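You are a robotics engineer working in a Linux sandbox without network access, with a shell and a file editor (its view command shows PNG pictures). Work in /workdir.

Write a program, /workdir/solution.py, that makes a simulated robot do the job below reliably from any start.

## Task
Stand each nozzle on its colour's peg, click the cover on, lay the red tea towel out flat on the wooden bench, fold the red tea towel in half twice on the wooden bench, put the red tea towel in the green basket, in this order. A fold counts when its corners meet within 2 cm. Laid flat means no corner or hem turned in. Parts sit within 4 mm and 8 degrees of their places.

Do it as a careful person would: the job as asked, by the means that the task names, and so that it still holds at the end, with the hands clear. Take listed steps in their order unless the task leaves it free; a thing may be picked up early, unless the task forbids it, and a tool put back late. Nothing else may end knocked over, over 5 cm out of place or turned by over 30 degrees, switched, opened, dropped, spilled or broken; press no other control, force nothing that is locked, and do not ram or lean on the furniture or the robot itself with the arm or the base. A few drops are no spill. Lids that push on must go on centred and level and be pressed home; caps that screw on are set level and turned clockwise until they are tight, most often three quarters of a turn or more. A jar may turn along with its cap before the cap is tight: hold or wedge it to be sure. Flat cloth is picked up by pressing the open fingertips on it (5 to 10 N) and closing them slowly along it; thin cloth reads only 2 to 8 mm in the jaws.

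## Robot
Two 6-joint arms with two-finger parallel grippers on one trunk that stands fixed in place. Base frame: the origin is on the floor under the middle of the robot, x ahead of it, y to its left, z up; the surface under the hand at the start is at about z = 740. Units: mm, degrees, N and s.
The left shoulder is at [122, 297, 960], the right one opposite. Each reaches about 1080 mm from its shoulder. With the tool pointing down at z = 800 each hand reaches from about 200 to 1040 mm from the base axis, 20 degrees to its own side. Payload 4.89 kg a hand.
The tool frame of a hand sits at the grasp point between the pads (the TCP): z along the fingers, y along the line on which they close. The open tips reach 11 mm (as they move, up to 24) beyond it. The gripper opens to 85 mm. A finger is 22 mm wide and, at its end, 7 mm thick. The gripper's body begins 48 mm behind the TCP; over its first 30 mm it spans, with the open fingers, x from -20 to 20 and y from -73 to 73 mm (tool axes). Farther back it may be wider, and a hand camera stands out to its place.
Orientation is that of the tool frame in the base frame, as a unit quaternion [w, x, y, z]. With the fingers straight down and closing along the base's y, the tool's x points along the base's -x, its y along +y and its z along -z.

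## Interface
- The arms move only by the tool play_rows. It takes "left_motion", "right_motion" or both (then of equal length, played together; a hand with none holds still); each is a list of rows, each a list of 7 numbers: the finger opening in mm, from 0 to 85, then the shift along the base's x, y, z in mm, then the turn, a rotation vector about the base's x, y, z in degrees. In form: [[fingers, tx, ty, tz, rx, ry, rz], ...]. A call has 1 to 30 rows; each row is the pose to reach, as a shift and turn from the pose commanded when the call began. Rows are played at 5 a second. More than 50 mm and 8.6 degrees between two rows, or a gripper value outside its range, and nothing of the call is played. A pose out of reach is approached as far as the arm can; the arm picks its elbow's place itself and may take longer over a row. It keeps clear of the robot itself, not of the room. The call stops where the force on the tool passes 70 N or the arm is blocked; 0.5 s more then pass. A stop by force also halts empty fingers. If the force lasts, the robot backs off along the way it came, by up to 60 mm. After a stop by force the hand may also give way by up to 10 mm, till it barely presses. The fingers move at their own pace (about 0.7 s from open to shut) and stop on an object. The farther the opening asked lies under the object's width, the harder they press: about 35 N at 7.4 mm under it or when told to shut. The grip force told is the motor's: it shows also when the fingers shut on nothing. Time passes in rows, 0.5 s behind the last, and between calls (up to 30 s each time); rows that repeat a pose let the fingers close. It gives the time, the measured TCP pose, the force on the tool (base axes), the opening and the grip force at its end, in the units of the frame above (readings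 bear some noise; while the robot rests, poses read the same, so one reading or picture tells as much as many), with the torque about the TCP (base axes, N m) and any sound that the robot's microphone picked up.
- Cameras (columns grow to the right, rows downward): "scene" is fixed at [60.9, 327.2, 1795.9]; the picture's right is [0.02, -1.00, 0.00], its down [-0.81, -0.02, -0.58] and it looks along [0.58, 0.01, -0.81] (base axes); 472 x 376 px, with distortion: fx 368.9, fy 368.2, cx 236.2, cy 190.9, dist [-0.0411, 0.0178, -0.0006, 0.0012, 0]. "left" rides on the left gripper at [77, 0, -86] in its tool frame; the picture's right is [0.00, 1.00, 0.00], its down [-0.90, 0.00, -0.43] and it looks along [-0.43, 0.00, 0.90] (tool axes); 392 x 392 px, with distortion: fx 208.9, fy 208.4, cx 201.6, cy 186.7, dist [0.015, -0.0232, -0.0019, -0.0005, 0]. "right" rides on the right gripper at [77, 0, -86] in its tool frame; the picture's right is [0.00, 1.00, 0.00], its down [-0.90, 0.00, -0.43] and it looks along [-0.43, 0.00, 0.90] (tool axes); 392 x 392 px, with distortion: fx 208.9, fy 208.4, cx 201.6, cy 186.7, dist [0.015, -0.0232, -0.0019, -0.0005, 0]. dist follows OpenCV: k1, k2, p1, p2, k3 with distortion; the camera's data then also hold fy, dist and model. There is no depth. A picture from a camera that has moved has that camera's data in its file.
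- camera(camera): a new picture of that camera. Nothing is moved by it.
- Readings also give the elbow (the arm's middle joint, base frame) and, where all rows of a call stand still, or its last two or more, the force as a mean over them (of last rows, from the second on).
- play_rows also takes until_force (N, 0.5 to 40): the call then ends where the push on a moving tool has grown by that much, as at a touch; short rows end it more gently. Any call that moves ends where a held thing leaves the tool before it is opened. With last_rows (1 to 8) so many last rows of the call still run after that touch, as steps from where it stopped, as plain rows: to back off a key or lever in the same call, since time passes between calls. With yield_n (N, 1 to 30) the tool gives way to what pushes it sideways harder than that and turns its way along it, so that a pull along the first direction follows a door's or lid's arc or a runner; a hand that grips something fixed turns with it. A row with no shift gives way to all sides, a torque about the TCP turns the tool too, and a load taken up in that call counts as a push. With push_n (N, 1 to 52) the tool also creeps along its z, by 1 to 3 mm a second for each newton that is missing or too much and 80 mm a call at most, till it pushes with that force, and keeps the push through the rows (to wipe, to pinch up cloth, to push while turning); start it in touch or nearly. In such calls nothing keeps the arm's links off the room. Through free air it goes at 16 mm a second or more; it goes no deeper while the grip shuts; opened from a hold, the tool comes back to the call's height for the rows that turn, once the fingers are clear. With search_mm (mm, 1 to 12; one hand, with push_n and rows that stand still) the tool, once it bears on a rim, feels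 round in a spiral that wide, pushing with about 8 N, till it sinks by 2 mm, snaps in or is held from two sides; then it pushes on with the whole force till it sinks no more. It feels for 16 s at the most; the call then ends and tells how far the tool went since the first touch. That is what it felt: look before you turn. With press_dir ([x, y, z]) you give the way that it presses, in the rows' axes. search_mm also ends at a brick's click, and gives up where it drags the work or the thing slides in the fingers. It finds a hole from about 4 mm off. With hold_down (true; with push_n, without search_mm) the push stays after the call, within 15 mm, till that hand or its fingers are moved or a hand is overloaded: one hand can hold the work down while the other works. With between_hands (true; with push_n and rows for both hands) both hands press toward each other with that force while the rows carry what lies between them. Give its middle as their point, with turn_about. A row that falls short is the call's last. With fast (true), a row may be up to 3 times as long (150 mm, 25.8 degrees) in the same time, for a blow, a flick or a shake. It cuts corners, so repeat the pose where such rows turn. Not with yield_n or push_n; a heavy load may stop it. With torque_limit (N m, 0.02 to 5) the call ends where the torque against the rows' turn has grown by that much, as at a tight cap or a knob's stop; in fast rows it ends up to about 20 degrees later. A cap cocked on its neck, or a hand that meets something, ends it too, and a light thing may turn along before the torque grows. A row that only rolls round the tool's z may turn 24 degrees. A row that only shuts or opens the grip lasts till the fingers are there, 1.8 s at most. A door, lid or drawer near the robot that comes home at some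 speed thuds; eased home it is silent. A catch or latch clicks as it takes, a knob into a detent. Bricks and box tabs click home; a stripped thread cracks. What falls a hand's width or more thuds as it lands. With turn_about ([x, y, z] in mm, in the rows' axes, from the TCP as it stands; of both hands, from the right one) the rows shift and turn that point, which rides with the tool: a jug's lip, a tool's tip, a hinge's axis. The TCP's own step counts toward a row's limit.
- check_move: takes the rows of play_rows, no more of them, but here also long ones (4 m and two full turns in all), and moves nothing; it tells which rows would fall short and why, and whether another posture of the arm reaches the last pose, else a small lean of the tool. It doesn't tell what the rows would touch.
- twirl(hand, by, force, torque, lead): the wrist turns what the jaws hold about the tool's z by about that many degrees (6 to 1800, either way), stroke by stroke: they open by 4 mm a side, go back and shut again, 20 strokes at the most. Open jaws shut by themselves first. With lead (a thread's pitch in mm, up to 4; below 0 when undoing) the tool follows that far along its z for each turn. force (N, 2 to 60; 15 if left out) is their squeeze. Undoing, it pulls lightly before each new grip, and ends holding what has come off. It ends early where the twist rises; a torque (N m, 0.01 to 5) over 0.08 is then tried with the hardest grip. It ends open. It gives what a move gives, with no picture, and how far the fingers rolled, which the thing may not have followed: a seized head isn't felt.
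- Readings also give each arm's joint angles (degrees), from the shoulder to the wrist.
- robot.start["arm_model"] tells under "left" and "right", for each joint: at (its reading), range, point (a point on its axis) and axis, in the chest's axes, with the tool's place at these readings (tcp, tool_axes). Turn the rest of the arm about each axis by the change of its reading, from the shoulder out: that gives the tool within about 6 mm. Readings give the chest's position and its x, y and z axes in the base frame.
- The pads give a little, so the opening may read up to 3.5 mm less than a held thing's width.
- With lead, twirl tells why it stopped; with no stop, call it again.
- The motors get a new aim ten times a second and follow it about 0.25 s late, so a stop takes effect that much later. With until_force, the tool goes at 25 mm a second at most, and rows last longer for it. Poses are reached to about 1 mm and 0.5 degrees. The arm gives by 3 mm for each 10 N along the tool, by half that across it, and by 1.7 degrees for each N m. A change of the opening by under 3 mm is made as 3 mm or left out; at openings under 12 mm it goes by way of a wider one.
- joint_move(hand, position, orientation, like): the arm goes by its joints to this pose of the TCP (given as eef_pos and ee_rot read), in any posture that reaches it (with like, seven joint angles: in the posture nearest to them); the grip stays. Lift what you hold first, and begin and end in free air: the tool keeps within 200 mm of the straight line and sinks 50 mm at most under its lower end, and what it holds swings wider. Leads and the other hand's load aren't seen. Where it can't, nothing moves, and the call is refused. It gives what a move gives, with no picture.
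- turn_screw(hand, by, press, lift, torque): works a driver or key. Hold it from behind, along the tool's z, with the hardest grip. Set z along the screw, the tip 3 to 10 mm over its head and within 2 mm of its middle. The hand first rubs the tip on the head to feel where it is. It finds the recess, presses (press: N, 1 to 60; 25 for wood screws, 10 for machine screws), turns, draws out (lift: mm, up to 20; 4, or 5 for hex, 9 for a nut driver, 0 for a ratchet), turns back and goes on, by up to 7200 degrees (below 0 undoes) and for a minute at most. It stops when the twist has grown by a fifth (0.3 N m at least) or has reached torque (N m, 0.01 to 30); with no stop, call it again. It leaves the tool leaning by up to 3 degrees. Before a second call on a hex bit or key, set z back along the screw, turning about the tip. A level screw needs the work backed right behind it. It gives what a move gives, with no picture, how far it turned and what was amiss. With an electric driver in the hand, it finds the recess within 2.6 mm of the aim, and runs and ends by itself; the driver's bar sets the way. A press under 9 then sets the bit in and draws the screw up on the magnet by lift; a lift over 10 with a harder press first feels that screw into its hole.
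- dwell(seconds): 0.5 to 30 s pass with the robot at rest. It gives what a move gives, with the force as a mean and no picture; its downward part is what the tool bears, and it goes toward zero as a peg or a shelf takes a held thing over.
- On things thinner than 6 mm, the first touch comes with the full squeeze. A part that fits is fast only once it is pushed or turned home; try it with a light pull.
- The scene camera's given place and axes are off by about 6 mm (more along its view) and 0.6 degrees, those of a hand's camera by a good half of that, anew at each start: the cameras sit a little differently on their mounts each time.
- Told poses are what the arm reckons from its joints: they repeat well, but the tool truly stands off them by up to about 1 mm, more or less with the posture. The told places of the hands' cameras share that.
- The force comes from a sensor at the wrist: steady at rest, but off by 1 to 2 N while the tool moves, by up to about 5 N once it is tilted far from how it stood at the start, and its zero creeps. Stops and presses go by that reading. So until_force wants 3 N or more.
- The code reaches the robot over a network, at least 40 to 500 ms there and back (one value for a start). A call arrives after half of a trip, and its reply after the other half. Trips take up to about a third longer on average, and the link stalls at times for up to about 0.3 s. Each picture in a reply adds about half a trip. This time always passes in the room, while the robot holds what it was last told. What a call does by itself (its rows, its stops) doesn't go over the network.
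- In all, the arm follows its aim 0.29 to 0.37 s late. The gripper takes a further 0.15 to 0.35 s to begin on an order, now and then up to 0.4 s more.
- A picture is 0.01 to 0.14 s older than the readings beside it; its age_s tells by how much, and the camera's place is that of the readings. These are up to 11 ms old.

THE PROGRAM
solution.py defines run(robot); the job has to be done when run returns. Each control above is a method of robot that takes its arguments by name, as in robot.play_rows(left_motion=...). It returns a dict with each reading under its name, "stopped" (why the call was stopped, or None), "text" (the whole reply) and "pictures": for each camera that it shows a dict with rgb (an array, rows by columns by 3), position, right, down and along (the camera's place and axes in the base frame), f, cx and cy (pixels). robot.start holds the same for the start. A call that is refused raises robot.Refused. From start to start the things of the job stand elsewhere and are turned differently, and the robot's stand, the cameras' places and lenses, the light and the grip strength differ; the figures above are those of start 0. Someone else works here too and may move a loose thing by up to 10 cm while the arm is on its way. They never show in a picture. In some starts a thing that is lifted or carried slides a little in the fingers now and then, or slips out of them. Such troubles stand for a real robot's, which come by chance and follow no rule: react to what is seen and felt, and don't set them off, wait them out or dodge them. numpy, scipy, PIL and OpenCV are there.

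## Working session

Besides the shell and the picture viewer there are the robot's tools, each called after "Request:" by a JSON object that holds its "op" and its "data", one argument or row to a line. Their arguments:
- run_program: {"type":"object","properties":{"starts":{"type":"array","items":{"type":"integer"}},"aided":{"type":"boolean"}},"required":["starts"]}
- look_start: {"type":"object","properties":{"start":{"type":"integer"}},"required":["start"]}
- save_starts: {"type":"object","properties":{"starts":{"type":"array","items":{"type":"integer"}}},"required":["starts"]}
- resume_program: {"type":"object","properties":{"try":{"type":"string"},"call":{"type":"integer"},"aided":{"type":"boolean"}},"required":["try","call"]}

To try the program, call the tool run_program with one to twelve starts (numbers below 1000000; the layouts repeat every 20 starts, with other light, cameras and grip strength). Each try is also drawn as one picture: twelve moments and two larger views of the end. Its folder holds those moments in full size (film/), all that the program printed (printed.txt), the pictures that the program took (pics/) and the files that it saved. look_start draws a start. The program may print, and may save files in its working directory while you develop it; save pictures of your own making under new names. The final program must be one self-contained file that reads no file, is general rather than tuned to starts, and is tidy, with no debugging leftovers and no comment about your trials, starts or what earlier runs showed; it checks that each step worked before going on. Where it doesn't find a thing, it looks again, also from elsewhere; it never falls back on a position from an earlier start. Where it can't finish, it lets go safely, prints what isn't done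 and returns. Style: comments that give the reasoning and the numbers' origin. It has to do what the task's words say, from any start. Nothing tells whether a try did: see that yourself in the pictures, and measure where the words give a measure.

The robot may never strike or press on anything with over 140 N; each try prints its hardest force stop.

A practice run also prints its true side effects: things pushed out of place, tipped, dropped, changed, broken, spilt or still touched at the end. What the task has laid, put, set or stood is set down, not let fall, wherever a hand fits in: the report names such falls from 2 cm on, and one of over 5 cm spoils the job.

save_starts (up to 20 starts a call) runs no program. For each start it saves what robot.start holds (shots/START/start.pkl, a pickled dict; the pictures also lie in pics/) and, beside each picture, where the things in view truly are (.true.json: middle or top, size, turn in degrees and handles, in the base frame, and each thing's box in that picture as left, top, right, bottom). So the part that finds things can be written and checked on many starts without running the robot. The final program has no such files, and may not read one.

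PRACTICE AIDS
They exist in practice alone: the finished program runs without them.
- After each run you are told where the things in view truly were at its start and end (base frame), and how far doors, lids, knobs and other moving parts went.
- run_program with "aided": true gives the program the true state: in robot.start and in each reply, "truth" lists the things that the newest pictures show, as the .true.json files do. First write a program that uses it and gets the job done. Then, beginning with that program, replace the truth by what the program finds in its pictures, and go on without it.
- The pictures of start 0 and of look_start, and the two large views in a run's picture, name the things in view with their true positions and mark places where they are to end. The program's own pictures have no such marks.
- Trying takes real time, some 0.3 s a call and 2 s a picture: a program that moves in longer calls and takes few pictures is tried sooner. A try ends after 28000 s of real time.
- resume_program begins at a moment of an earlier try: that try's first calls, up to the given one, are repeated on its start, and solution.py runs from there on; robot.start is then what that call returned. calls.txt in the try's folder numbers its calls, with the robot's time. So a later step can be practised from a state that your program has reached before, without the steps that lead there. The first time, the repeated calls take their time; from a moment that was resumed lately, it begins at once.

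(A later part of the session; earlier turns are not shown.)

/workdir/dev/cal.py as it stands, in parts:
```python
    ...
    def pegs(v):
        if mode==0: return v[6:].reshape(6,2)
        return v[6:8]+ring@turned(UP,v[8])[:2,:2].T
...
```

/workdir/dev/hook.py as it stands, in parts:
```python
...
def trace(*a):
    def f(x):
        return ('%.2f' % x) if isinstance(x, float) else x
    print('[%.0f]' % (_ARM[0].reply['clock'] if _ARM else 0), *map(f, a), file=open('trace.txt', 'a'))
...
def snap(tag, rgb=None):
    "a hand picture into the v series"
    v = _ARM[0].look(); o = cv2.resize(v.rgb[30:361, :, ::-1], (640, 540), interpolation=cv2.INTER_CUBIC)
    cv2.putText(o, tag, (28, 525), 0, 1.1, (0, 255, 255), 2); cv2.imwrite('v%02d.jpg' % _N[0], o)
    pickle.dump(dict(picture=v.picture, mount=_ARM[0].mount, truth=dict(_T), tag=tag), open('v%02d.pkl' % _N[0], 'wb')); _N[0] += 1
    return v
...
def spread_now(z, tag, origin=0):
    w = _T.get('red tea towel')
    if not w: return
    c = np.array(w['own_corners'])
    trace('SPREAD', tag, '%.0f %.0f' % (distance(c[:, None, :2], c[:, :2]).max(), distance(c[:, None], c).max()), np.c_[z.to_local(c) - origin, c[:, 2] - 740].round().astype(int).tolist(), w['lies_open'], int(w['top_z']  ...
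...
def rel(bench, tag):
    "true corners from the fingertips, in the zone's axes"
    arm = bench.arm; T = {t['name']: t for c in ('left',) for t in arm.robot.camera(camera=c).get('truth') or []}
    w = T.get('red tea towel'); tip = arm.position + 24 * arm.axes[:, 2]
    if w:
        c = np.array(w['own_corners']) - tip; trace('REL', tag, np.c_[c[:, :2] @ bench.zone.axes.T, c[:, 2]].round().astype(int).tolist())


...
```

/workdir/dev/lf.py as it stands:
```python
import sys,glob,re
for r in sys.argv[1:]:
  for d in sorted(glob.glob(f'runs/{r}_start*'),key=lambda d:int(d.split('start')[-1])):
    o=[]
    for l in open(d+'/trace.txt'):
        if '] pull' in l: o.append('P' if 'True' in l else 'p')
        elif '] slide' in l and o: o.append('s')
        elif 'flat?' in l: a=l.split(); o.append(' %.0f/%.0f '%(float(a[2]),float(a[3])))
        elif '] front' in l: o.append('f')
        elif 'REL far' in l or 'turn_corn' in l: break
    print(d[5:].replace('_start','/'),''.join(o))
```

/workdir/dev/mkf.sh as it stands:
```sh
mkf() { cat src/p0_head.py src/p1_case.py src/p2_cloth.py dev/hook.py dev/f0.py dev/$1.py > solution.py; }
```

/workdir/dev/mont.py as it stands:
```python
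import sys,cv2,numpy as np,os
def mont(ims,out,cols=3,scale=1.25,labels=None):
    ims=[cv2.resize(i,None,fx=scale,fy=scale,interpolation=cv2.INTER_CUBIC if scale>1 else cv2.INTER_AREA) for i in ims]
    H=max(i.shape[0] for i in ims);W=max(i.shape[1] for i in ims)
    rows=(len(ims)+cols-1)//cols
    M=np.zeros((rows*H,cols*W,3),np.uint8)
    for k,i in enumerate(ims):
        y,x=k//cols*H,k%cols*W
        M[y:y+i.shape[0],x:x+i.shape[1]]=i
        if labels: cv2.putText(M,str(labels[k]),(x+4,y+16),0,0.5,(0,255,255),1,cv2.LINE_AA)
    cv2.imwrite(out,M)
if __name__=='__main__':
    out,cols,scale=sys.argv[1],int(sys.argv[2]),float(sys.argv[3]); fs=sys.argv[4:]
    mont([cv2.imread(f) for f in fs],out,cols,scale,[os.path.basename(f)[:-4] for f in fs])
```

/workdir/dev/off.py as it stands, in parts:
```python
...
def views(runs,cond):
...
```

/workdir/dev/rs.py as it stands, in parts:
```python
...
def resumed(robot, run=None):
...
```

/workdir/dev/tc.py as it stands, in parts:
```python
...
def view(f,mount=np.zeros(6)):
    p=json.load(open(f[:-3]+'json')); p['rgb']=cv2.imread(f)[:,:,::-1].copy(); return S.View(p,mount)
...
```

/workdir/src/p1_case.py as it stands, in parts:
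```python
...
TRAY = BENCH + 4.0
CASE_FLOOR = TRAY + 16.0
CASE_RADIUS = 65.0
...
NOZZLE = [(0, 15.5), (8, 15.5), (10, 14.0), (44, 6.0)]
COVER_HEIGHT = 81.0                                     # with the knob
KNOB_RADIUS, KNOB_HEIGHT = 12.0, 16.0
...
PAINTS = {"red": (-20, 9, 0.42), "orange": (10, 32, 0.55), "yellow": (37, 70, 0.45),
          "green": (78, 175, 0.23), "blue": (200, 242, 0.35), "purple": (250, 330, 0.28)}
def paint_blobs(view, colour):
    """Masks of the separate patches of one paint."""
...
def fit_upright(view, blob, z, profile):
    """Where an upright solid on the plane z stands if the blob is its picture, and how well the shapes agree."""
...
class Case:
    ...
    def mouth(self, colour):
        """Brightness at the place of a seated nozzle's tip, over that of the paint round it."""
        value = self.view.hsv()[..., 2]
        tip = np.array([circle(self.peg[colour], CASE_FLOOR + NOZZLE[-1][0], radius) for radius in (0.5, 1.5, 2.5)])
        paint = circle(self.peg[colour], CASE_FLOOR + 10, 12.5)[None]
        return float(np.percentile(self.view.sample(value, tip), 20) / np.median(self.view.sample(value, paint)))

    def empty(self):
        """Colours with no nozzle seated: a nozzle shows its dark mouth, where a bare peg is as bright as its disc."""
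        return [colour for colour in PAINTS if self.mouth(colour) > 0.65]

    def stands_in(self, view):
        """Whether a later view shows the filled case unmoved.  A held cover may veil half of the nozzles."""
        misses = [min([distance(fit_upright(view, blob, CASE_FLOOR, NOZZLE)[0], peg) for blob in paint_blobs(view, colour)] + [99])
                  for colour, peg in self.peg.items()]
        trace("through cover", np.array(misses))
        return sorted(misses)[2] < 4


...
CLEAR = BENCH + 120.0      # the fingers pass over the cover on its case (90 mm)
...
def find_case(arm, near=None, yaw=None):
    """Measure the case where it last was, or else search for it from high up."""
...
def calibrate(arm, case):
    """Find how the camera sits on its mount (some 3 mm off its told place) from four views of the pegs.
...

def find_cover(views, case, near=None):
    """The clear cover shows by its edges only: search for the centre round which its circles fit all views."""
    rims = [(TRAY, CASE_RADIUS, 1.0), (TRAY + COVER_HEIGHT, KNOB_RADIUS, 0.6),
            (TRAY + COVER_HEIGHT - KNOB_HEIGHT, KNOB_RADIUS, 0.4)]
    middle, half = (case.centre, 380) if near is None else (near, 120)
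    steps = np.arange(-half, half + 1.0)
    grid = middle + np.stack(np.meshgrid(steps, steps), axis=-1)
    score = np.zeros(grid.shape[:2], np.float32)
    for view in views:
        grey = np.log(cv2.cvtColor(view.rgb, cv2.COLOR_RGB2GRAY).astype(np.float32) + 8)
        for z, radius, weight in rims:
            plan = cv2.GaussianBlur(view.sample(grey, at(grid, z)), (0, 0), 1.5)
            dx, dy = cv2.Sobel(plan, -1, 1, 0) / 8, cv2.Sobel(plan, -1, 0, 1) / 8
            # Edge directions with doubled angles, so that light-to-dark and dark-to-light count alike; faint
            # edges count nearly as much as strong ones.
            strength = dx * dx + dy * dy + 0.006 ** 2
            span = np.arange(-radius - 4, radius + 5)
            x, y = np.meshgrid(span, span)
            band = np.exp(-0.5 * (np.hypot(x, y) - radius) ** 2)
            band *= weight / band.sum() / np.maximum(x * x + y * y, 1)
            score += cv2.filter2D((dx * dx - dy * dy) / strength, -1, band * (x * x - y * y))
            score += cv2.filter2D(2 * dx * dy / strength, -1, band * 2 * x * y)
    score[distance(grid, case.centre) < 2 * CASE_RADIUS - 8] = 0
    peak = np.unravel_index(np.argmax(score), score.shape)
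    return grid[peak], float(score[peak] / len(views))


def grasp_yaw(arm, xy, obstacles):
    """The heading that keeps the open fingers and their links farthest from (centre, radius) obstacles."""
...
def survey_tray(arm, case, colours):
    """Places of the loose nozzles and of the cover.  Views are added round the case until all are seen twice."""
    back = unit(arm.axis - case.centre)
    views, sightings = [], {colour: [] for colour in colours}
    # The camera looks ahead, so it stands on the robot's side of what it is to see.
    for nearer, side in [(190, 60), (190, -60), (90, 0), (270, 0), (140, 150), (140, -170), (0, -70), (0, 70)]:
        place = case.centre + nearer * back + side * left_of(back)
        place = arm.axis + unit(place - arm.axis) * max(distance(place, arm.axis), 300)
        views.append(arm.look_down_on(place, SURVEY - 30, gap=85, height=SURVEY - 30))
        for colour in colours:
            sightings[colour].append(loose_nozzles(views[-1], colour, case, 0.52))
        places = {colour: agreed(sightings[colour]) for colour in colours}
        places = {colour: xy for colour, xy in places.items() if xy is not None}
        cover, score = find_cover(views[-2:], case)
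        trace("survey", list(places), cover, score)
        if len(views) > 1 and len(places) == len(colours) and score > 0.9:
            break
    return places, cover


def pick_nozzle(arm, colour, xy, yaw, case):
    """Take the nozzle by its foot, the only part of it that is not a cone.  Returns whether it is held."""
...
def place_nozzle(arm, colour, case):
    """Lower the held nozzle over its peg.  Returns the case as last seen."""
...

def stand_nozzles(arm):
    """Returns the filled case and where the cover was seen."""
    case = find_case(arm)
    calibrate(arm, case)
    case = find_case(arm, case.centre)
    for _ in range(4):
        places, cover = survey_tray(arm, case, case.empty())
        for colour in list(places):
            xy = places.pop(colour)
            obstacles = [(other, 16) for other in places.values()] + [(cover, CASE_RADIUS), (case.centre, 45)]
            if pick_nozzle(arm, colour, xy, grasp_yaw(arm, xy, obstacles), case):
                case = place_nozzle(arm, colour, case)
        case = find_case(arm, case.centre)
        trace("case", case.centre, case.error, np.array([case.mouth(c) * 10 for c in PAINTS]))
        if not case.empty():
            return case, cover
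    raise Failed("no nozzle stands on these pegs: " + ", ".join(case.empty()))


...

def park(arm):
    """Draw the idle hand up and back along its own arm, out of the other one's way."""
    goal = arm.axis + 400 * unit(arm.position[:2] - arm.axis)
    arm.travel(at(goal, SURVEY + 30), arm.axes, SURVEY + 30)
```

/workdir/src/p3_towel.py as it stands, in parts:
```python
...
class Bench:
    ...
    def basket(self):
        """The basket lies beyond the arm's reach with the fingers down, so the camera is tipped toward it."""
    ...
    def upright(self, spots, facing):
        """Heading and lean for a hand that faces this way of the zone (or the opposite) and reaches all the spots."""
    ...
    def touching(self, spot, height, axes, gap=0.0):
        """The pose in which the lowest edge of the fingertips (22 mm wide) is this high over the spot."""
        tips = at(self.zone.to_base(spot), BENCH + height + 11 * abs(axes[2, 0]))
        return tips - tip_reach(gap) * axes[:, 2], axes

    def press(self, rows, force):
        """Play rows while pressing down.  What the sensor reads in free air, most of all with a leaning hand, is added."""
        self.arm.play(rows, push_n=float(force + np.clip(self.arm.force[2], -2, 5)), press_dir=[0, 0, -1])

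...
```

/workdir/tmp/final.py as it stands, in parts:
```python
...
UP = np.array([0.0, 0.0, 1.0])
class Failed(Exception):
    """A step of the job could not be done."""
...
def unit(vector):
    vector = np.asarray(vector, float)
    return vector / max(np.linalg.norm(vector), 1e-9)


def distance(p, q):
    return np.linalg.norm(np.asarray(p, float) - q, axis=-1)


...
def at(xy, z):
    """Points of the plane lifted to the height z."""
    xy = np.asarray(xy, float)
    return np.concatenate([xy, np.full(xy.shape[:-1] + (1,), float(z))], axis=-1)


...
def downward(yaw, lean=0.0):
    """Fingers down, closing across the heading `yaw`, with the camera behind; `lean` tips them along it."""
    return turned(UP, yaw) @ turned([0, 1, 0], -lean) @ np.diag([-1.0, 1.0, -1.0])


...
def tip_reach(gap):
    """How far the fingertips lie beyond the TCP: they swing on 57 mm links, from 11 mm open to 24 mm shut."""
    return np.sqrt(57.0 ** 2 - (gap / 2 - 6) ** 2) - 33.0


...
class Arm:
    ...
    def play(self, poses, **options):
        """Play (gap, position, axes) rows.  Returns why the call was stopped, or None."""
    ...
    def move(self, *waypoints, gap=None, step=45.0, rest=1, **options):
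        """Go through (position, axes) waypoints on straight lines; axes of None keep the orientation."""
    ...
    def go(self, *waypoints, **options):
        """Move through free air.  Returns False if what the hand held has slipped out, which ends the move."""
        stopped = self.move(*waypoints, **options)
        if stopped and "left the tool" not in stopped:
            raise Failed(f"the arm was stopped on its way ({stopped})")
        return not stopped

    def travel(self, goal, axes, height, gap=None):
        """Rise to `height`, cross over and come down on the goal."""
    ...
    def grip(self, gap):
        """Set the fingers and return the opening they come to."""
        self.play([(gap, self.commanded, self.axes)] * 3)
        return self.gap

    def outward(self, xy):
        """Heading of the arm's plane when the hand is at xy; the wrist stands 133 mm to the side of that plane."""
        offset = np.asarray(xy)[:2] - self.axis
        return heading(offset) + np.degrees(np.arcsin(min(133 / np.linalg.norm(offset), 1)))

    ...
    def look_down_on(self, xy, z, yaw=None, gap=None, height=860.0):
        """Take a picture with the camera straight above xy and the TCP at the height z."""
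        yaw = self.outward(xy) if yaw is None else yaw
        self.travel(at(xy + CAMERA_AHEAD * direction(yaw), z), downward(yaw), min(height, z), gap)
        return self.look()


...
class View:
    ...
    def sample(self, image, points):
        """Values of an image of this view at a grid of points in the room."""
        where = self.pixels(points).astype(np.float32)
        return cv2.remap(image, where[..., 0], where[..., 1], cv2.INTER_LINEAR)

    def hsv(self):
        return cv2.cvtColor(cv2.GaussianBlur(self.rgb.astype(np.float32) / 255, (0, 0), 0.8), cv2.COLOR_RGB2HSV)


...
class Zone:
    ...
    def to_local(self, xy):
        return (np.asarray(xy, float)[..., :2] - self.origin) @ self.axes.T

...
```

```bash
cd /workdir && mkdir -p old/v104 && cp src/*.py old/v104/ && python3 - <<'E'
s=open('src/p1_case.py').read()
def rep(a,b):
    global s
    assert s.count(a)==1,a
    s=s.replace(a,b)
rep('''def find_cover(views, case, near=None):
    """The clear cover shows by its edges only: search for the centre round which its circles fit all views."""
''','''def find_cover(views, middle, half):
    """The clear cover shows by its edges only: search a square for the centre round which its circles fit all views.

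    Returns it with its score: 1.2 to 1.7 for the cover, and up to 0.9 for anything else.
    """
''')
rep('''    middle, half = (case.centre, 380) if near is None else (near, 120)
''','')
rep('''    score[distance(grid, case.centre) < 2 * CASE_RADIUS - 8] = 0
''','''        # No vivid colour shows through the cover, which tells it from the bare case and its round nozzles.
        vivid = view.sample(view.hsv()[..., 1], at(grid, TRAY + COVER_HEIGHT - KNOB_HEIGHT)) > 0.55
        score -= 4 * cv2.blur(vivid.astype(np.float32), (71, 71))
''')
rep('''    views, sightings = [], {colour: [] for colour in colours}
''','''    views, covers, sightings = [], [], {colour: [] for colour in colours}
''')
rep('''        cover, score = find_cover(views[-2:], case)
''','''        covers.append(find_cover(views[-2:], case.centre, 380))
        cover, score = max(covers, key=lambda found: found[1])
''')
rep('len(places) == len(colours) and score > 0.9:','len(places) == len(colours) and score > 1:')
a=s.index('def stand_nozzles'); b=s.index('def park')
s=s[:a]+'''def fill_case(arm, case):
    """Stand the missing nozzles on their pegs.  Returns the filled case and where the cover was seen."""
    for _ in range(5):
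        places, cover = survey_tray(arm, case, case.empty())
        for colour in list(places):
            xy = places.pop(colour)
            obstacles = [(other, 16) for other in places.values()] + [(cover, CASE_RADIUS), (case.centre, 45)]
            if pick_nozzle(arm, colour, xy, grasp_yaw(arm, xy, obstacles), case):
                case = place_nozzle(arm, colour, case)
        case = find_case(arm, case.centre)
        trace("case", case.centre, case.error, np.array([case.mouth(c) * 10 for c in PAINTS]))
        if not case.empty():
            return case, cover
    raise Failed("no nozzle stands on these pegs: " + ", ".join(case.empty()))


def stand_nozzles(arm):
    case = find_case(arm)
    calibrate(arm, case)
    return fill_case(arm, find_case(arm, case.centre))


def locate_cover(arm, case, near):
    """The loose cover from straight above.  If it is not where it was seen, the tray is surveyed again."""
    for _ in range(6):
        cover, score = find_cover([arm.look_down_on(near, CLEAR + 40, gap=60, height=CLEAR + 40)], near, 160)
        trace("cover", cover, score)
        if score > 0.95 and distance(cover, near) < 6:
            return cover
        near = cover if score > 0.95 else survey_tray(arm, case, [])[1]
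    raise Failed("the cover was not found")


def knob_at(xy, foot):
    """Where the TCP holds the knob of a cover whose rim stands at the height `foot`: the tips clear its top by 2 mm."""
    return at(xy, foot + COVER_HEIGHT - KNOB_HEIGHT + 2 + tip_reach(2 * KNOB_RADIUS))


def holds_knob(arm):
    return abs(arm.gap - 2 * KNOB_RADIUS) < 4


def take_knob(arm, xy):
    """Grip the cover's knob.  Returns whether it is held."""
    yaw, knob = arm.outward(xy), knob_at(xy, TRAY)
    arm.travel(knob + 55 * UP, downward(yaw + 45), CLEAR + 40, gap=45)
    if arm.move((knob, None), step=4, until_force=4):
        # The fingertips have met the cover early, so it does not stand flat on the tray.
        arm.go((arm.position + 4 * UP, None), rest=0)
    else:
        # Each grip centres the cover along the line on which the fingers close, so two at right angles centre it fully.
        arm.grip(15)
        arm.grip(45)
        arm.go((knob, downward(yaw - 45)))
    arm.grip(0)
    trace("knob", arm.position - knob, arm.gap)
    return holds_knob(arm)


def press_home(arm):
    """Press the cover down; its catch takes about 30 N.  Returns whether that was heard to snap."""
    for push in (20, 36, 45):
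        arm.play([(0, arm.commanded, arm.axes)] * 7, push_n=push)
        trace("push", push, arm.position, arm.force, arm.reply.get("heard"))
        if "snap" in str(arm.reply.get("heard")):
            return True
    return False


def set_cover_on(arm, case, height):
    """Set the held cover on the case.  Returns whether it has come down over the nozzles."""
    seat = knob_at(case.centre, TRAY + 9.5)       # its rim rides on the case's catch
    if not (arm.go((at(case.centre, height), None), step=25) and arm.go((seat + 18 * UP, None), step=12)):
        return False
    arm.move((seat - 8 * UP, None), step=3, until_force=5)
    trace("cover touch", arm.position - seat, arm.gap)
    # A knob that has slid down in the fingers makes it touch a little early.
    return holds_knob(arm) and arm.position[2] < seat[2] + 12


def try_cover(arm, case, near, home):
    """With the knob in the fingers at `near`, click the cover on, or else stand it at `home`.  Returns whether it is on."""
    off = distance(near, case.centre)
    if off < 4 and press_home(arm):
        return True
    lifted = arm.commanded[2] + 75                # the rim clears the nozzles' tips, 60 mm over the tray
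    if not arm.go((at(near, lifted), None), step=15):
        return False
    # A cover that has lain on the case sits askew in the fingers.
    if off > 2 * CASE_RADIUS - 8:
        unmoved = case.stands_in(arm.look_down_on(case.centre, lifted, height=lifted))
        if unmoved and holds_knob(arm) and set_cover_on(arm, case, lifted) and press_home(arm):
            return True
    if holds_knob(arm):
        arm.travel(knob_at(home, TRAY + 25), arm.axes, lifted)
        arm.move((knob_at(home, TRAY - 8), None), step=3, until_force=4)
    return False


def click_cover(arm, case, near):
    """Carry the cover over the nozzles and click it on.  Returns the case as last seen.

    If it slips out it may land anywhere, even on the case, and is sought anew.
    """
    home = near = locate_cover(arm, case, near)
    for _ in range(6):
        clicked = take_knob(arm, near) and try_cover(arm, case, near, home)
        arm.grip(45)
        arm.go((at(arm.position[:2], CLEAR + 40), None), rest=0)
        if clicked:
            return case
        near = locate_cover(arm, case, home)
        if distance(near, case.centre) > 2 * CASE_RADIUS - 8:
            case = find_case(arm, case.centre)
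            if case.empty():
                case, near = fill_case(arm, case)
            near = locate_cover(arm, case, near)
    raise Failed("the cover did not click on")


'''+s[b:]
rep('''        misses = [min([distance(fit_upright(view, blob, CASE_FLOOR, NOZZLE)[0], peg) for blob in paint_blobs(view, colour)] + [99])
                  for colour, peg in self.peg.items()]
''','''        misses = [min((distance(fit_upright(view, blob, CASE_FLOOR, NOZZLE)[0], peg) for blob in paint_blobs(view, colour)),
                      default=np.inf) for colour, peg in self.peg.items()]
''')
open('src/p1_case.py','w').write(s)
E
grep -n "turn\|chase\|hover" runs/104_start75/trace.txt | cut -c1-150 | head -30; python3 dev/lf.py 104 2>&1 | cut -c1-400 | tail -14
```

```text
71:[344] TOWEL 12 turn_corn [[167, 417], [-119, 426], [-148, -4], [141, -13]] [2, 1, 8, -4] 0.98 8 seen 0.036 93 66 [[138, -15], [142, 50], [53, 32], 
75:[369] TOWEL 13 turn_corn [[145, 292], [-103, 410], [-181, -15], [-157, 4]] [2, 1, -6, 41] 0.62 42 seen 0.035 80 76 [[-108, -27], [-118, 49], [-174,
76:[369] hover [-182.  -15.] [-33.1 -10.8]
77:[372] TOWEL 14 turn_corn [[129, 259], [-106, 396], [-194, -19], [-190, -7]] [2, 1, -13, 40] 0.58 41 seen 0.023 81 63 [[-201, -23], [-140, -31], [-1
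78:[372] chase [-14.5  -6. ]
146:[635] TOWEL 36 turn_corn [[167, 416], [-119, 425], [-149, -5], [144, -13]] [2, 1, 9, 1] 0.98 10 seen 0.038 97 63 [[48, 31], [51, -14], [141, -12],
150:[655] TOWEL 37 turn_corn [[145, 290], [-101, 410], [-183, -14], [-158, 3]] [2, 1, -8, 40] 0.61 41 seen 0.037 82 76 [[-107, -28], [-117, 49], [-173
151:[655] hover [-183.  -15.] [-34.5 -11.8]
152:[658] TOWEL 38 turn_corn [[126, 255], [-105, 393], [-198, -19], [-193, -8]] [2, 1, -18, 40] 0.58 40 seen 0.024 83 65 [[-203, -22], [-140, -32], [-
153:[658] chase [-16.  -7.]
202:[879] TOWEL 55 turn_corn [[169, 415], [-119, 426], [-152, -4], [144, -14]] [2, 1, 8, -2] 0.98 13 seen 0.038 95 65 [[50, 30], [53, -14], [140, -14]
206:[899] TOWEL 56 turn_corn [[147, 291], [-101, 411], [-180, -15], [-160, 5]] [2, 1, -8, 42] 0.62 42 seen 0.034 77 75 [[-110, -26], [-119, 49], [-170
207:[899] hover [-181.  -15.] [-31.6 -12.1]
208:[901] TOWEL 57 turn_corn [[132, 258], [-105, 394], [-198, -19], [-190, -7]] [2, 1, -18, 41] 0.59 41 seen 0.026 82 67 [[-203, -22], [-138, -33], [-
209:[901] chase [-18.  -6.]
258:[1122] TOWEL 74 turn_corn [[168, 414], [-119, 424], [-150, -7], [146, -14]] [2, 1, 7, -2] 0.98 9 seen 0.037 95 65 [[51, 28], [54, -15], [142, -14]
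262:[1143] TOWEL 75 turn_corn [[144, 284], [-101, 416], [-170, -12], [-157, 3]] [2, 1, 6, 41] 0.61 42 seen 0.024 69 68 [[-168, -9], [-101, -21], [-111
263:[1143] hover [-165.5  -12. ] [-18.9  -5.8]
264:[1145] TOWEL 76 turn_corn [[132, 268], [-101, 414], [-177, -12], [-176, -2]] [2, 1, 5, 40] 0.59 40 seen 0.016 69 52 [[-174, -10], [-124, -20], [-1
265:[1145] chase [-6.5 -1. ]
266:[1147] turned 8 [ 6. 15.] [-172.  -13.] True 1.50
104/67 PPss 97/28 s 98/27 s 98/27 PPs 88/88 s 99/8 s 100/9 s 100/5 fsfsfsfsf
104/68 
104/69 PpPss 98/20 s 100/5 fsfsfsfsfsfsf
104/70 PPs 79/72 s 98/8 fsfsfsfsfsfsfs
104/71 PPss 96/17 s 99/7 s 100/5 fsfsfsf
104/72 PPs 78/71 s 98/9 fsfsfsfsfsfsfs
104/73 PPs 78/68 s 98/8 s 99/12 s 99/10 s 99/12 s 99/6 fsfsfsfsfsf
104/74 PPs 78/73 s 98/10 s 99/12 s 99/10 fsfsfsfsf
104/75 PPs 71/70 s 88/60 s 98/12 s 99/8 fsfsfsfsf
104/76 PPss 95/30 s 99/9 s 100/8 s 100/6 fsfsfsfsfsf
104/77 PPss 96/14 s 100/7 fsfsfsfsf
104/78 
```

```bash
cd /workdir && cat dev/dr.py; python3 dev/dr.py 103 104 | cut -c1-200; python3 dev/mont.py tmp/a.png 4 0.75 runs/104_start75/v{11,13,14,35,73,75,76,77}.jpg
```

```text
import sys,glob,re,ast,numpy as np
def corners(l): return np.array(ast.literal_eval(re.search(r'\[\[.*?\]\]',l).group(0)),float)
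R=[]
for r in sys.argv[1:]:
  for d in sorted(glob.glob(f'runs/{r}_start*'),key=lambda d:int(d.split('start')[-1])):
    T=[]
    for l in open(d+'/trace.txt'):
        if 'turn_corn' in l and '[[' in l.split('seen')[0]: T.append(np.c_[corners(l),ast.literal_eval(re.search(r'\]\] (\[.*?\])',l).group(1))])
        if 'SPREAD held' in l: T.append(corners(l)); break
    if len(T)==4: R.append((T[3][2,0]-T[0][2,0],d[5:].replace('_start','/'),T))
f=lambda v:'('+','.join('%4.0f'%x for x in v)+')'
for _,n,T in sorted(R,key=lambda x:x[0]): print(n,'L%02d'%(int(n[4:])%20),'c2',f(T[0][2]),'c3',f(T[0][3,1:]),'drag',f((T[1]-T[0])[2,:2]),f((T[3]-T[1])[2,:2]),'c1',f((T[1]-T[0])[1,:2]),'c0',f((T[1]-T[0])[0,:2]))
103/60 L00 c2 (-148,  -6,   7) c3 ( -14,  -3) drag ( -34,  -7) ( -29,   1) c1 (  21, -15) c0 ( -18,-128)
103/63 L03 c2 (-150,  -4,  11) c3 ( -14,  -3) drag ( -33,  -9) ( -22,   1) c1 (  21, -14) c0 ( -17,-135)
103/56 L16 c2 (-151,  -7,   7) c3 ( -15,  -7) drag ( -28,  -5) (  -8,  -1) c1 (  25, -12) c0 ( -10,-139)
103/61 L01 c2 (-148,  -7,   1) c3 ( -14,  -3) drag ( -25,  -3) ( -11,   0) c1 (  24,  -8) c0 (  -5,-128)
103/58 L18 c2 (-148,  -2,  10) c3 ( -15,  -5) drag ( -27,  -7) (  -3,   1) c1 (  23, -11) c0 (  -8,-129)
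104/67 L07 c2 (-153,  -8,   6) c3 ( -13,  -7) drag ( -19,  -1) (  -9,   1) c1 (  25,  -5) c0 ( -10,-130)
104/77 L17 c2 (-151,  -2,   1) c3 ( -16,  -9) drag ( -20,  -2) (  -4,   1) c1 (  22,  -6) c0 ( -13,-137)
103/66 L06 c2 (-147,  -6,   2) c3 ( -18,  -9) drag ( -18,  -2) (  -4,   1) c1 (  21,  -5) c0 ( -15,-130)
104/70 L10 c2 (-120,  -6,   7) c3 ( -16,  -6) drag ( -20,  -5) (  -2,   0) c1 (  24,  -9) c0 ( -10,-138)
104/76 L16 c2 (-153,  -6,   3) c3 ( -15,  -8) drag ( -20,  -2) (  -2,   0) c1 (  25,  -5) c0 (  -7,-131)
103/59 L19 c2 (-143,  -7,   6) c3 ( -11,  -6) drag ( -15,  -4) (  -6,   0) c1 (  16,  -6) c0 ( -22,-126)
104/69 L09 c2 (-141,  -5,   1) c3 ( -15,  -9) drag ( -17,  -4) (  -4,   1) c1 (  35, -10) c0 (  -1,-143)
104/73 L13 c2 (-152,  -1,   8) c3 ( -15,  -6) drag ( -19,  -3) (  -2,  -1) c1 (  25,  -6) c0 ( -12,-137)
103/64 L04 c2 (-122,  -2,   2) c3 ( -14,  -1) drag ( -17,  -3) (  -1,   0) c1 (  24,  -7) c0 ( -13,-141)
104/71 L11 c2 (-149,  -2,   1) c3 ( -15,   0) drag ( -15,  -2) (  -2,   1) c1 (  24,  -6) c0 (  -6,-128)
104/74 L14 c2 (-151,  -5,   6) c3 ( -15,  -2) drag ( -15,  -1) (  -1,  -1) c1 (  22,  -6) c0 (  -9,-133)
103/55 L15 c2 (-128,  -3,   8) c3 ( -15,   1) drag ( -14,  -4) (  -1,   0) c1 (   7,  -7) c0 ( -12,-123)
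103/57 L17 c2 (-140, -10,  -2) c3 ( -14,  -8) drag ( -15,  -1) (   0,  -1) c1 (  28,  -6) c0 (  -7,-132)
103/62 L02 c2 (-150,  -5,   1) c3 ( -15, -10) drag ( -12,  -2) (  -3,   0) c1 (  20,  -6) c0 ( -12,-132)
```

View /workdir/tmp/a.png

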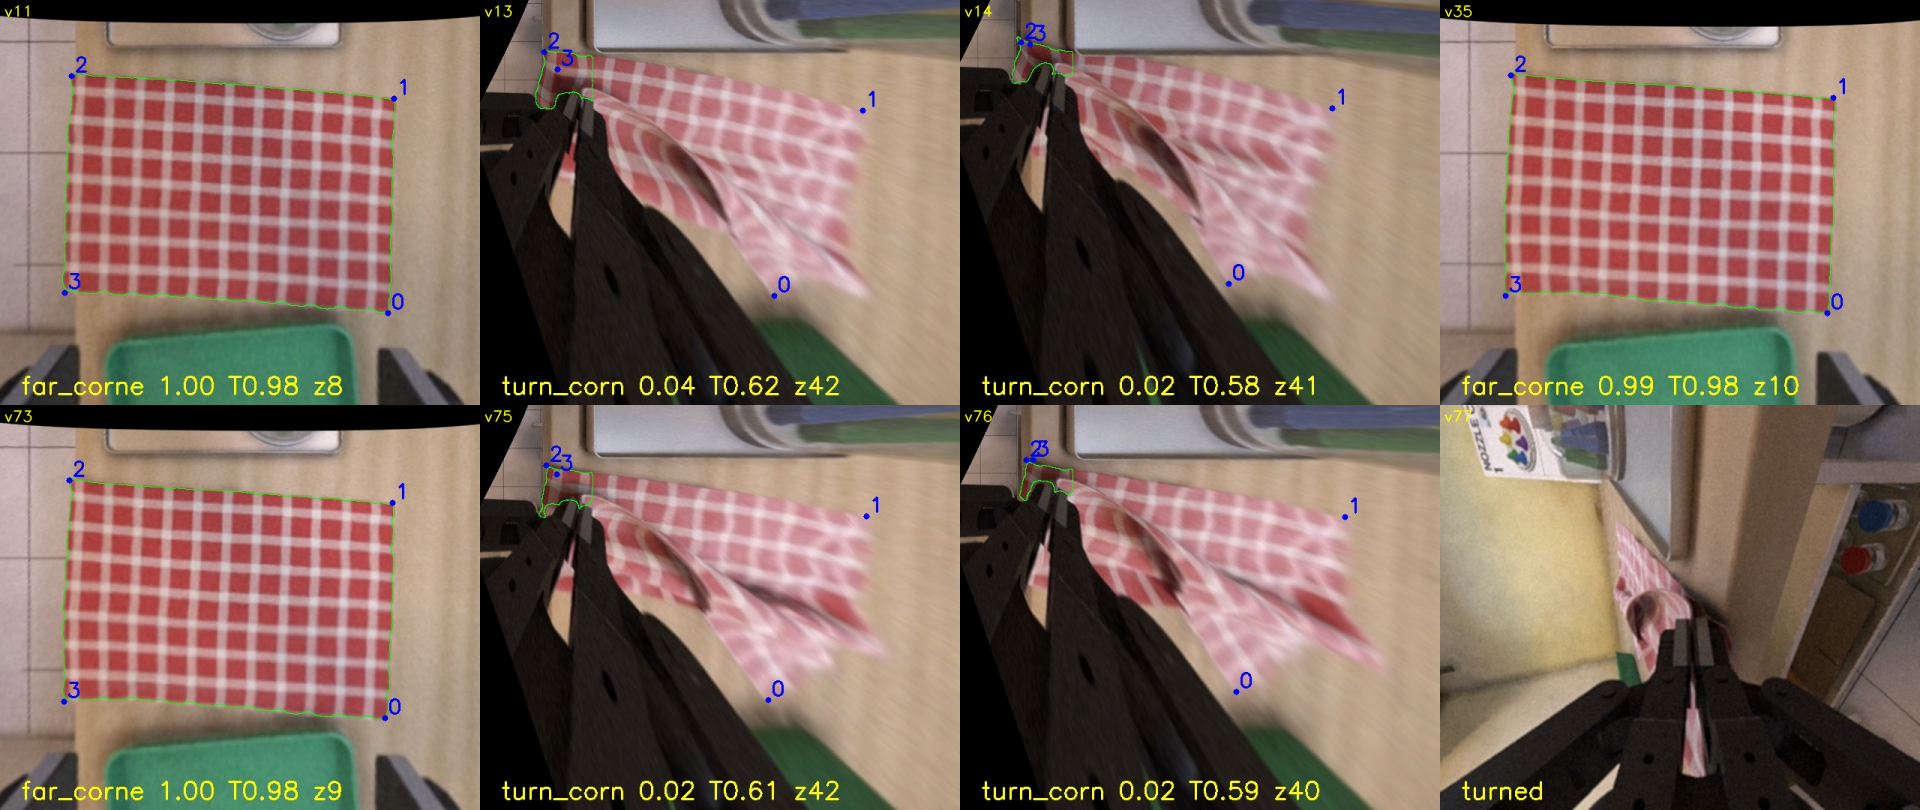

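```bash
cd /workdir && for s in 77 71 72; do grep -E "SPREAD|REL|carry|open end|BASKET" runs/104_start$s/trace.txt | tail -9 | cut -c1-170; done; python3 - <<'E'
import cv2,glob,numpy as np
ims=[]
for s in (77,71,72,76):
    f=sorted(glob.glob(f'runs/104_start{s}/pics/*left.png'))
    im=cv2.imread(f[-1]); ims.append(cv2.resize(im[20:250,60:330],None,fx=1.8,fy=1.8,interpolation=cv2.INTER_CUBIC))
cv2.imwrite('tmp/a.png',np.hstack(ims))
E
```

```text
[417] BASKET [310.5 179.8] [0.1 0.6] -0.64 zone [  -0.6 -397.6] -45.24 -176.00
[431] open end [-15.4 -10.2] [-0.8 57.3] 211.50
[442] open end [-15.2 -19.5] [-0.8 57.3] 211.50
[453] REL held [[-31, -7, -1], [-27, -4, 0], [-25, -13, 4], [-29, -11, 4]]
[461] BASKET [314.3 180.7] None None zone [  -0.6 -397.6] -45.24 -176.00
[461] carry 30.00 -0.76 True
[471] REL down [[-20, -9, 0], [-22, 2, 11], [-20, -4, 18], [-24, -1, 19]]
[478] BASKET [309.9 179.8] [-0.5  0.5] -0.63 zone [  -0.6 -397.6] -45.24 -176.00
[478] SPREAD END 9 22 [[-90, -101, 10], [-88, -101, 23], [-84, -108, 23], [-83, -102, 31]] 0.25 31
[547] BASKET [247.9 219.8] [-3.3  2.7] -0.44 zone [  -0.9 -396.8] -45.00 -176.00
[550] open end [-110.5  -10.5] [ 4.6 57.1] 215.25
[564] open end [-108.2  -25.2] [ 1.4 57.3] 215.25
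[578] REL held [[-21, -6, 0], [-23, -5, 0], [-23, -16, 5], [-25, -12, 5]]
[588] BASKET [247.7 220.3] [-3.5  3.1] -0.62 zone [  -0.9 -396.8] -45.00 -176.00
[588] carry 30.00 1.36 True
[599] REL down [[-17, 6, 11], [-19, 9, 11], [-18, 1, 20], [-18, 4, 19]]
[608] BASKET [247.7 219.9] [-3.5  2.8] -0.58 zone [  -0.9 -396.8] -45.00 -176.00
[608] SPREAD END 13 20 [[-126, -66, 5], [-125, -62, 8], [-122, -71, 6], [-116, -71, 22]] 0.26 27
[699] BASKET [327.5 230.9] [-0.4  2.9] -0.48 zone [  -4.  -396.3] -45.00 -176.00
[715] open end [ -8. -10.] [ 0.1 57.3] 213.97
[727] open end [ -4.9 -23.9] [ 0.7 57.3] 213.97
[738] REL held [[-24, -8, 0], [-31, 0, -1], [-27, -19, 4], [-31, -13, 4]]
[747] BASKET [328.8 230.4] [0.9 2.5] -0.34 zone [  -4.  -396.3] -45.00 -176.00
[747] carry 30.00 0.69 True
[758] REL down [[-21, 1, 14], [-28, 9, 8], [-23, -4, 23], [-24, 2, 21]]
[765] BASKET [327.2 230.8] [-0.7  2.8] -0.60 zone [  -4.  -396.3] -45.00 -176.00
[765] SPREAD END 19 20 [[-107, -94, 8], [-110, -81, 5], [-109, -100, 9], [-109, -91, 17]] 0.25 26
```

View /workdir/tmp/a.png

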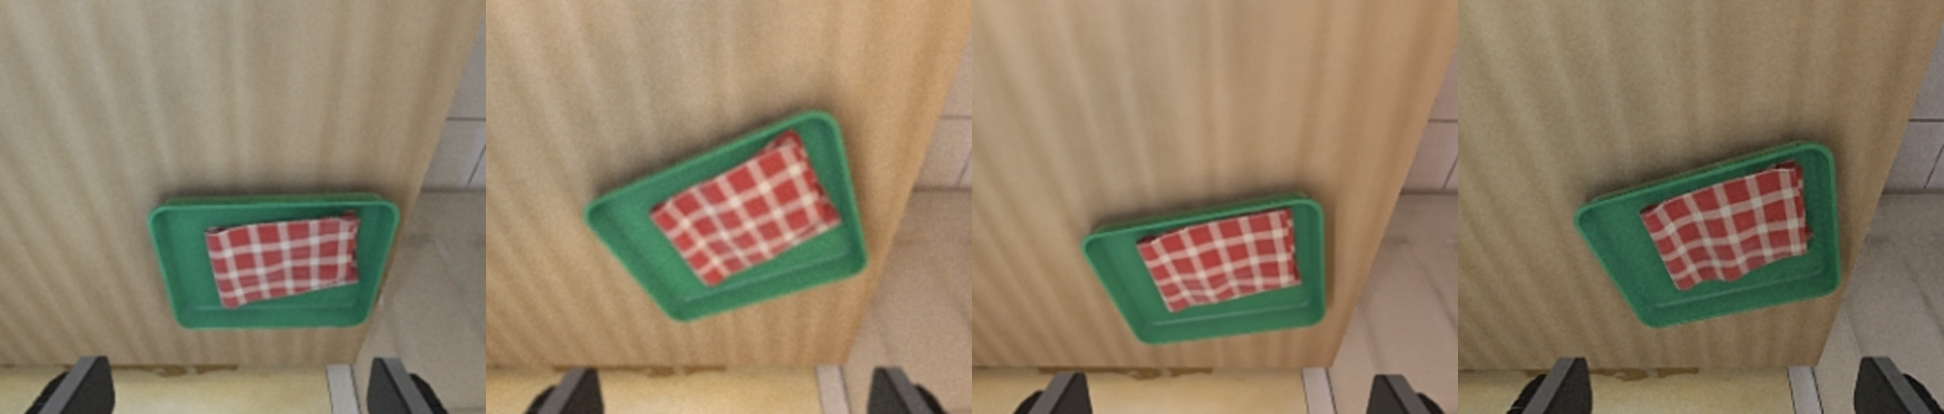

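```bash
cd /workdir && cat dev/q.py dev/rs.py dev/g15.py | cut -c1-220; tail -5 runs/104_start77/calls.txt; tail -3 runs/104_start71/calls.txt; tail -3 runs/104_start72/calls.txt
```

```text
"usage: q.py test 'python list of dicts' : build solution.py and set the queue of variants for the next resumes"
import sys,json,glob,os
n=max(int(os.path.basename(d)[:3]) for d in glob.glob('/workdir/runs/*'))+1
json.dump(dict(first=n,v=eval(sys.argv[2])),open('/workdir/tmp/queue.json','w'))
os.system('cd /workdir; cat src/p*.py dev/hook.py dev/rs.py dev/%s.py > solution.py; python3 -m py_compile solution.py'%sys.argv[1]); print('first',n)
import glob, json
def resumed(robot, run=None):
    run = run or json.load(open('/workdir/tmp/queue.json'))['v'][0]['run']
    "a Bench rebuilt from the last plan of an earlier try, and the next variant of the queue"
    arm = Arm(robot, 'left'); fs = sorted(glob.glob('/workdir/runs/%s_start%d/v*.pkl' % (run, start_no())))
    d = [d for d in (pickle.load(open(f, 'rb')) for f in fs) if 'zone' in d][-1]
    arm.mount = d['mount']; bench = Bench.__new__(Bench); bench.arm = arm; bench.zone = Zone(*d['zone'])
    bench.case = np.array([bench.zone.tray - 85, 277.])
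    n = int(os.getcwd().split('/')[-1][:3]); q = json.load(open('/workdir/tmp/queue.json'))
    v = q['v'][(n - q['first']) % len(q['v'])]; trace('VARIANT', v)
    return bench, v
import re
@guarded
def run(robot):
    q = json.load(open('/workdir/tmp/queue.json')); n = int(os.getcwd().split('/')[-1][:3]); v = q['v'][(n - q['first']) % len(q['v'])]
    bench, v = resumed(robot, v['run']); P.update(v); arm = bench.arm; arm.asked_gap = 0; tips = bench.tips
    T = open('/workdir/runs/%s_start%d/trace.txt' % (v['run'], start_no())).read()
    along = float(re.findall(r'\] hem (\S+)', T.split('hem skew')[0])[-1]); skew, square, depth = map(float, re.search(r'hem skew (\S+) (\S+) (\S+)', T).groups())
    start = np.array([along, -TIP_ROOM - 11 * abs(np.sin(np.radians(skew)))]); askew = skew - square
    end = np.array([bench.zone.tray + 125, LENGTH - depth + 5]); lane, tilt = end[0], hanging_tilt(STRIP)
    def show(tag):
        rel(bench, tag); snap(tag)
    arm.go(tips(start + [0, 8], 30, LEVEL, 0, skew), tips(start + [0, 33], 100, LEVEL, 0, askew), tips((lane, 60), 280, 30, 0, askew),
           tips((lane, 40), LENGTH + 24, 55, 0, askew), tips((lane, -50), LENGTH + 24, 90, 0, askew), step=25, rest=3); show('hang')
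    for k, w in enumerate(v['w']):
        if k:
            arm.go(bench.steep((lane, 250), 250, 0), tips((lane, 40), LENGTH + 24, 90, 0, askew), tips((lane, -50), LENGTH + 24, 90, 0, askew), step=25, rest=3); rel(bench, 'hang')
        yaw0, yaw1 = w.get('yaw0', 0), w.get('yaw1', tilt); h = w.get('h', 30)
        draw = [tips((lane, inward), h + 10, 90, yaw0, askew) for inward in (-50, 20)]
        draw += [bench.steep((lane + w.get('side', 0) * (end[1] - inward) / 300, inward), height, yaw1) for inward, height in [(100, h), (200, h), (300, h), (end[1] - 30, h), (end[1], 12)]]
        if w.get('fine'):
            for j, p in enumerate(draw): arm.go(p, step=20, rest=0); show('d%d' % j)
        else:
            arm.go(*draw, step=20, rest=5); show('drawn')
258 472.7 s play_rows
259 475.9 s play_rows
260 478.2 s play_rows
261 478.3 s camera
262 479.8 s play_rows
254 607.9 s play_rows
255 608.4 s camera
256 610.3 s play_rows
367 765.4 s play_rows
368 765.5 s camera
369 767.2 s play_rows
```

```bash
cd /workdir && cat > dev/g16.py <<'E'
@guarded
def run(robot):
    bench, v = resumed(robot, '104'); arm = bench.arm; z = bench.zone
    def state(tag):
        bench.basket(); spread_now(z, tag); return z.to_local(np.array(_T['red tea towel']['own_corners']))
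    c = state('before'); mid = z.to_local(_T['red tea towel']['centre'])
    for inside, force in v['pats']:
        spot = c.mean(axis=0) + inside * unit(mid - c.mean(axis=0))
        yaw, lean = bench.upright([spot], np.array([0., 1.])); axes = downward(yaw, lean)
        arm.travel(*bench.touching(spot, 40, axes), CLEAR + 20, 0)
        arm.move(bench.touching(spot, 0, axes), step=4, until_force=4)
        bench.press([(0, arm.commanded, axes)] * 10, force); rel(bench, 'pressed %s' % force); trace(arm.force, arm.position)
        arm.go((arm.commanded + 45 * UP, None), step=10)
        c = state('pat %s %s' % (inside, force))
E
python3 dev/q.py g16 "[dict(run='104',pats=[(15,6),(15,15),(35,15),(5,15)])]"
```

```text
first 105
```

Request:
{"op": "resume_program", "data": {
  "try": "104_start77",
  "call": 262,
  "aided": true
}}

```text
start 77: the program ran to its end; ended at 546 s after 30 calls; force stops 0; side effects: none; picture: runs/105_start77/film.png
truly, at the start (base frame, mm): red piping nozzle middle [477.0, 197.0, 766.0], turned -135.0 degrees; orange piping nozzle middle [368.0, 222.0, 766.0], turned -135.0 degrees; yellow piping nozzle middle [544.0, 130.0, 766.0], turned -135.0 degrees; green piping nozzle middle [410.0, 264.0, 766.0], turned -135.0 degrees; blue piping nozzle middle [502.0, 88.0, 766.0], turned -135.0 degrees; purple piping nozzle middle [435.0, 155.0, 766.0], turned -135.0 degrees; case cover middle [504.0, 334.0, 784.0], turned -135.0 degrees; red tea towel middle [741.0, 460.0, 759.0], its own corners [[838.0, 461.0, 741.0], [822.0, 387.0, 741.0], [622.0, 502.0, 741.0], [749.0, 606.0, 741.0]], 26% lying open; wooden bench top [890.0, 327.0, 740.0], turned -135.0 degrees; nozzle leaflet middle [824.0, -100.0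, 873.0], turned -134.0 degrees; nozzle case middle [614.0, 224.0, 765.0], turned -135.0 degrees; nozzle tray middle [511.0, 231.0, 746.0], turned -135.0 degrees
truly, at the end (base frame, mm): red piping nozzle middle [589.0, 196.0, 782.0], turned 107.0 degrees; orange piping nozzle middle [628.0, 186.0, 782.0], turned -136.0 degrees; yellow piping nozzle middle [654.0, 213.0, 782.0], turned -93.0 degrees; green piping nozzle middle [645.0, 249.0, 782.0], turned 149.0 degrees; blue piping nozzle middle [608.0, 260.0, 782.0], turned -98.0 degrees; purple piping nozzle middle [580.0, 234.0, 782.0], turned -39.0 degrees; case cover middle [617.0, 223.0, 793.0], turned -103.0 degrees; red tea towel middle [943.0, 709.0, 752.0], its own corners [[823.0, 700.0, 745.0], [823.0, 706.0, 750.0], [820.0, 716.0, 750.0], [823.0, 711.0, 758.0]], 25% lying open; wooden bench top [890.0, 327.0, 740.0], turned -135.0 degrees; towel basket top [955.0, 699.0, 744.0], turned -133.0 degrees; green basket middle [955.0, 699.0, 760.0], turned -133.0 degrees
```

```bash
cd /workdir && cat runs/105_start77/trace.txt | grep -v BASKET | cut -c1-200
```

```text
[480] VARIANT {'run': '104', 'pats': [[15, 6], [15, 15], [35, 15], [5, 15]]}
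[481] SPREAD before 9 22 [[220, 79, 10], [222, 79, 23], [226, 71, 23], [227, 78, 31]] 0.25 31
[491] REL pressed 6 [[-16, -3, -5], [-13, -8, -3], [-8, -15, -3], [-11, -11, -1]]
[491] [0.  0.1 7.4] [836.5 710.7 772.6]
[497] SPREAD pat 15 6 16 18 [[217, 85, 5], [220, 80, 11], [225, 71, 10], [224, 76, 19]] 0.25 27
[507] REL pressed 15 [[-16, -4, -4], [-11, -9, -3], [-6, -17, -2], [-10, -12, 0]]
[507] [ 0.2  0.1 17.1] [836.9 708.7 771.9]
[513] SPREAD pat 15 15 17 18 [[216, 86, 5], [221, 81, 10], [226, 71, 10], [224, 77, 18]] 0.25 27
[523] REL pressed 15 [[-29, -18, -4], [-25, -23, -3], [-21, -31, 1], [-21, -25, 8]]
[523] [-0.9 -0.1 16.5] [857.3 708.2 772.6]
[530] SPREAD pat 35 15 16 19 [[217, 86, 5], [221, 81, 12], [226, 72, 11], [225, 78, 20]] 0.25 27
[540] REL pressed 15 [[-10, 2, -4], [-5, -2, -3], [1, -11, -2], [-3, -5, -2]]
[540] [-0.4  0.1 15.7] [827.9 708.3 771.6]
[546] SPREAD pat 5 15 16 17 [[217, 86, 5], [222, 81, 10], [226, 72, 10], [225, 78, 18]] 0.25 27
```

```bash
cd /workdir && for r in 020_start6 090_start30 098_start53; do echo $r; grep -B4 -A3 "left the tool" runs/$r/trace.txt | cut -c1-190; done; python3 dev/tab3.py 103 | cut -c1-250
```

```text
020_start6
[307] TOWEL  [[159, 166], [-135, 161], [-133, -254], [159, -254]] [6, 1, -27, -20] 0.94 6.00 0.96
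[323] edge grasp None 8.40 [-3.2  0.7  0.8] [-61.2, 45.4, 0.0, 119.1, 119.0, 22.0, -47.8]
[324] arc stopped in row 5 (left hand): the held thing left the tool; the commanded pose is now the measured one 0.00 [ 1.1 -2.5  0.2] [-55.1, 28.2, 0.0, 124.2, 138.0, 35.5, -17.5]
[329] arc None 0.00 [-0.3  0.6 -0.6] [-4.3, 42.2, 0.0, 59.9, 92.3, 101.3, 42.0]
[331] arc None 0.00 [-0.7  0.6 -0.2] [-0.7, 53.8, 0.0, 49.2, 92.5, 100.7, 45.1]
[334] arc None 0.00 [-0.4  0.7 -0.2] [0.5, 62.1, 0.0, 48.0, 99.4, 100.5, 46.3]
090_start30
[512] cone [-103.5  419.4] [10.3 56.4] [-128.6  -14.2] 3.32
[523] hem -126.76 1.60 [ 0.  -0.8 -0.6]
[523] REL held [[273, 276, -3], [33, 427, -7], [-52, 3, -3], [-50, 8, 11]]
[523] hem skew 7.36 7.36 10.77
[529] SHORT hang_and_draw_in stopped in row 29 (left hand): the held thing left the tool; the commanded pose is now the measured one [ 0.2 -0.1 -0.7] [-36.5, 0.0, 0.0, 79.0, 79.0, 89.9, 8.4]
[529] REL hang [[-153, 126, -1001], [5, 6, -833], [169, -17, -1046], [55, -250, -1014]]
[529] REL drawn [[-169, 119, -1193], [-10, 58, -1100], [172, -6, -1192], [37, -250, -1184]]
[529] FAILED the towel slipped out while it was being folded
098_start53
[168] case [650.4 331.3] 1.47 [ 2.2  1.6  3.6  3.9  4.1 11.8] 30.70 [ 0.6 -0.3]
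[175] set [-0.1  0.1  0.9] 30.70
[182] case [650.7 331.7] 1.74 [1.9 3.9 5.4 4.4 3.5 2.4]
[185] cover [538.5 441.4] 1.65
[200] SHORT click_cover stopped in row 5 (left hand): the held thing left the tool; the commanded pose is now the measured one [  0.2   0.5 -18. ] [-18.9, 7.5, 0.0, 121.6, 129.2, 89.9, -45.3
[202] through cover [0.3 0.5 0.6 0.1 0.3 0.1]
[209] cover [535.5 449.4] 1.73
[210] cover [535.5 449.4] 1.72
103/55 far(12,-12) mir(14) c2(-7,3) err(4,-1) d(-7,5,16) >(0,4,16) h-17 grip(-5)(-2,5,11)2.40 e(6,3) w138 p(221,151) 11/15 9/13
103/56 far(13,-14) mir(17) c2(-13,-5) err(3,-2) d(-8,4,25) >(-3,3,21) h-24 grip(-7)(-5,6,9)2.90 e(5,2) w138 p(221,151) 7/14 12/19
103/57 far(14,-15) mir(18) c2(-12,-5) err(3,-1) d(-7,5,25) >(-3,1,24) h-21 grip(-8)(-6,4,14)2.60 e(-1,2) w137 p(225,150) 12/12 10/14
103/58 far(11,-14) mir(17) c2(-8,3) err(5,-1) d(-4,4,16) >(2,6,22) h-24 grip(-8)(0,9,13)2.30 e(0,5) w138 p(224,152) 10/15 11/14
103/59 far(14,-11) mir(19) c2(-11,-1) err(1,-3) d(-9,7,19) >(-4,5,21) h-22 grip(-9)(-6,7,12)2.40 e(-5,5) w144 p(223,153) 16/16 15/15
103/60 far(13,-13) mir(16) c2(-12,-27) err(11,-7) d(1,-1,46) >(0,3,34) h-47 >(3,22,18) h-23 grip(-3)(4,20,16)2.40 e(-5,4) w140 p(222,152) 9/16 11/18
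103/61 far(14,-14) mir(17) c2(-10,-4) err(4,-5) d(-5,-1,24) >(0,-1,20) h-21 grip(-6)(-1,2,12)2.40 e(-4,5) w141 p(227,152) 12/13 16/17
103/62 far(13,-15) mir(18) c2(-7,0) err(6,-2) d(-5,3,21) >(-1,2,15) h-16 grip(-4)(-1,5,11)2.40 e(2,2) w140 p(227,151) 11/11 8/10
103/63 far(14,-13) mir(16) c2(-12,-13) err(7,-3) d(-5,4,33) >(-5,7,21) h-37 >(-3,16,18) h-23 grip(-9)(-18,17,22)2.90 e(-11,14) w139 p(220,153) 17/28 22/32
103/64 far(15,-12) mir(14) c2(-5,2) err(4,0) d(-9,6,17) >(-1,5,16) h-15 >(0,5,22) h-22 grip(-7)(-3,7,13)2.50 e(3,4) w139 p(223,152) 13/14 12/12
103/65
103/66 far(11,-18) mir(18) c2(-7,0) err(6,0) d(-1,3,20) >(2,1,13) h-17 grip(-6)(1,4,13)2.30 e(1,1) w138 p(227,153) 7/11 8/12
```

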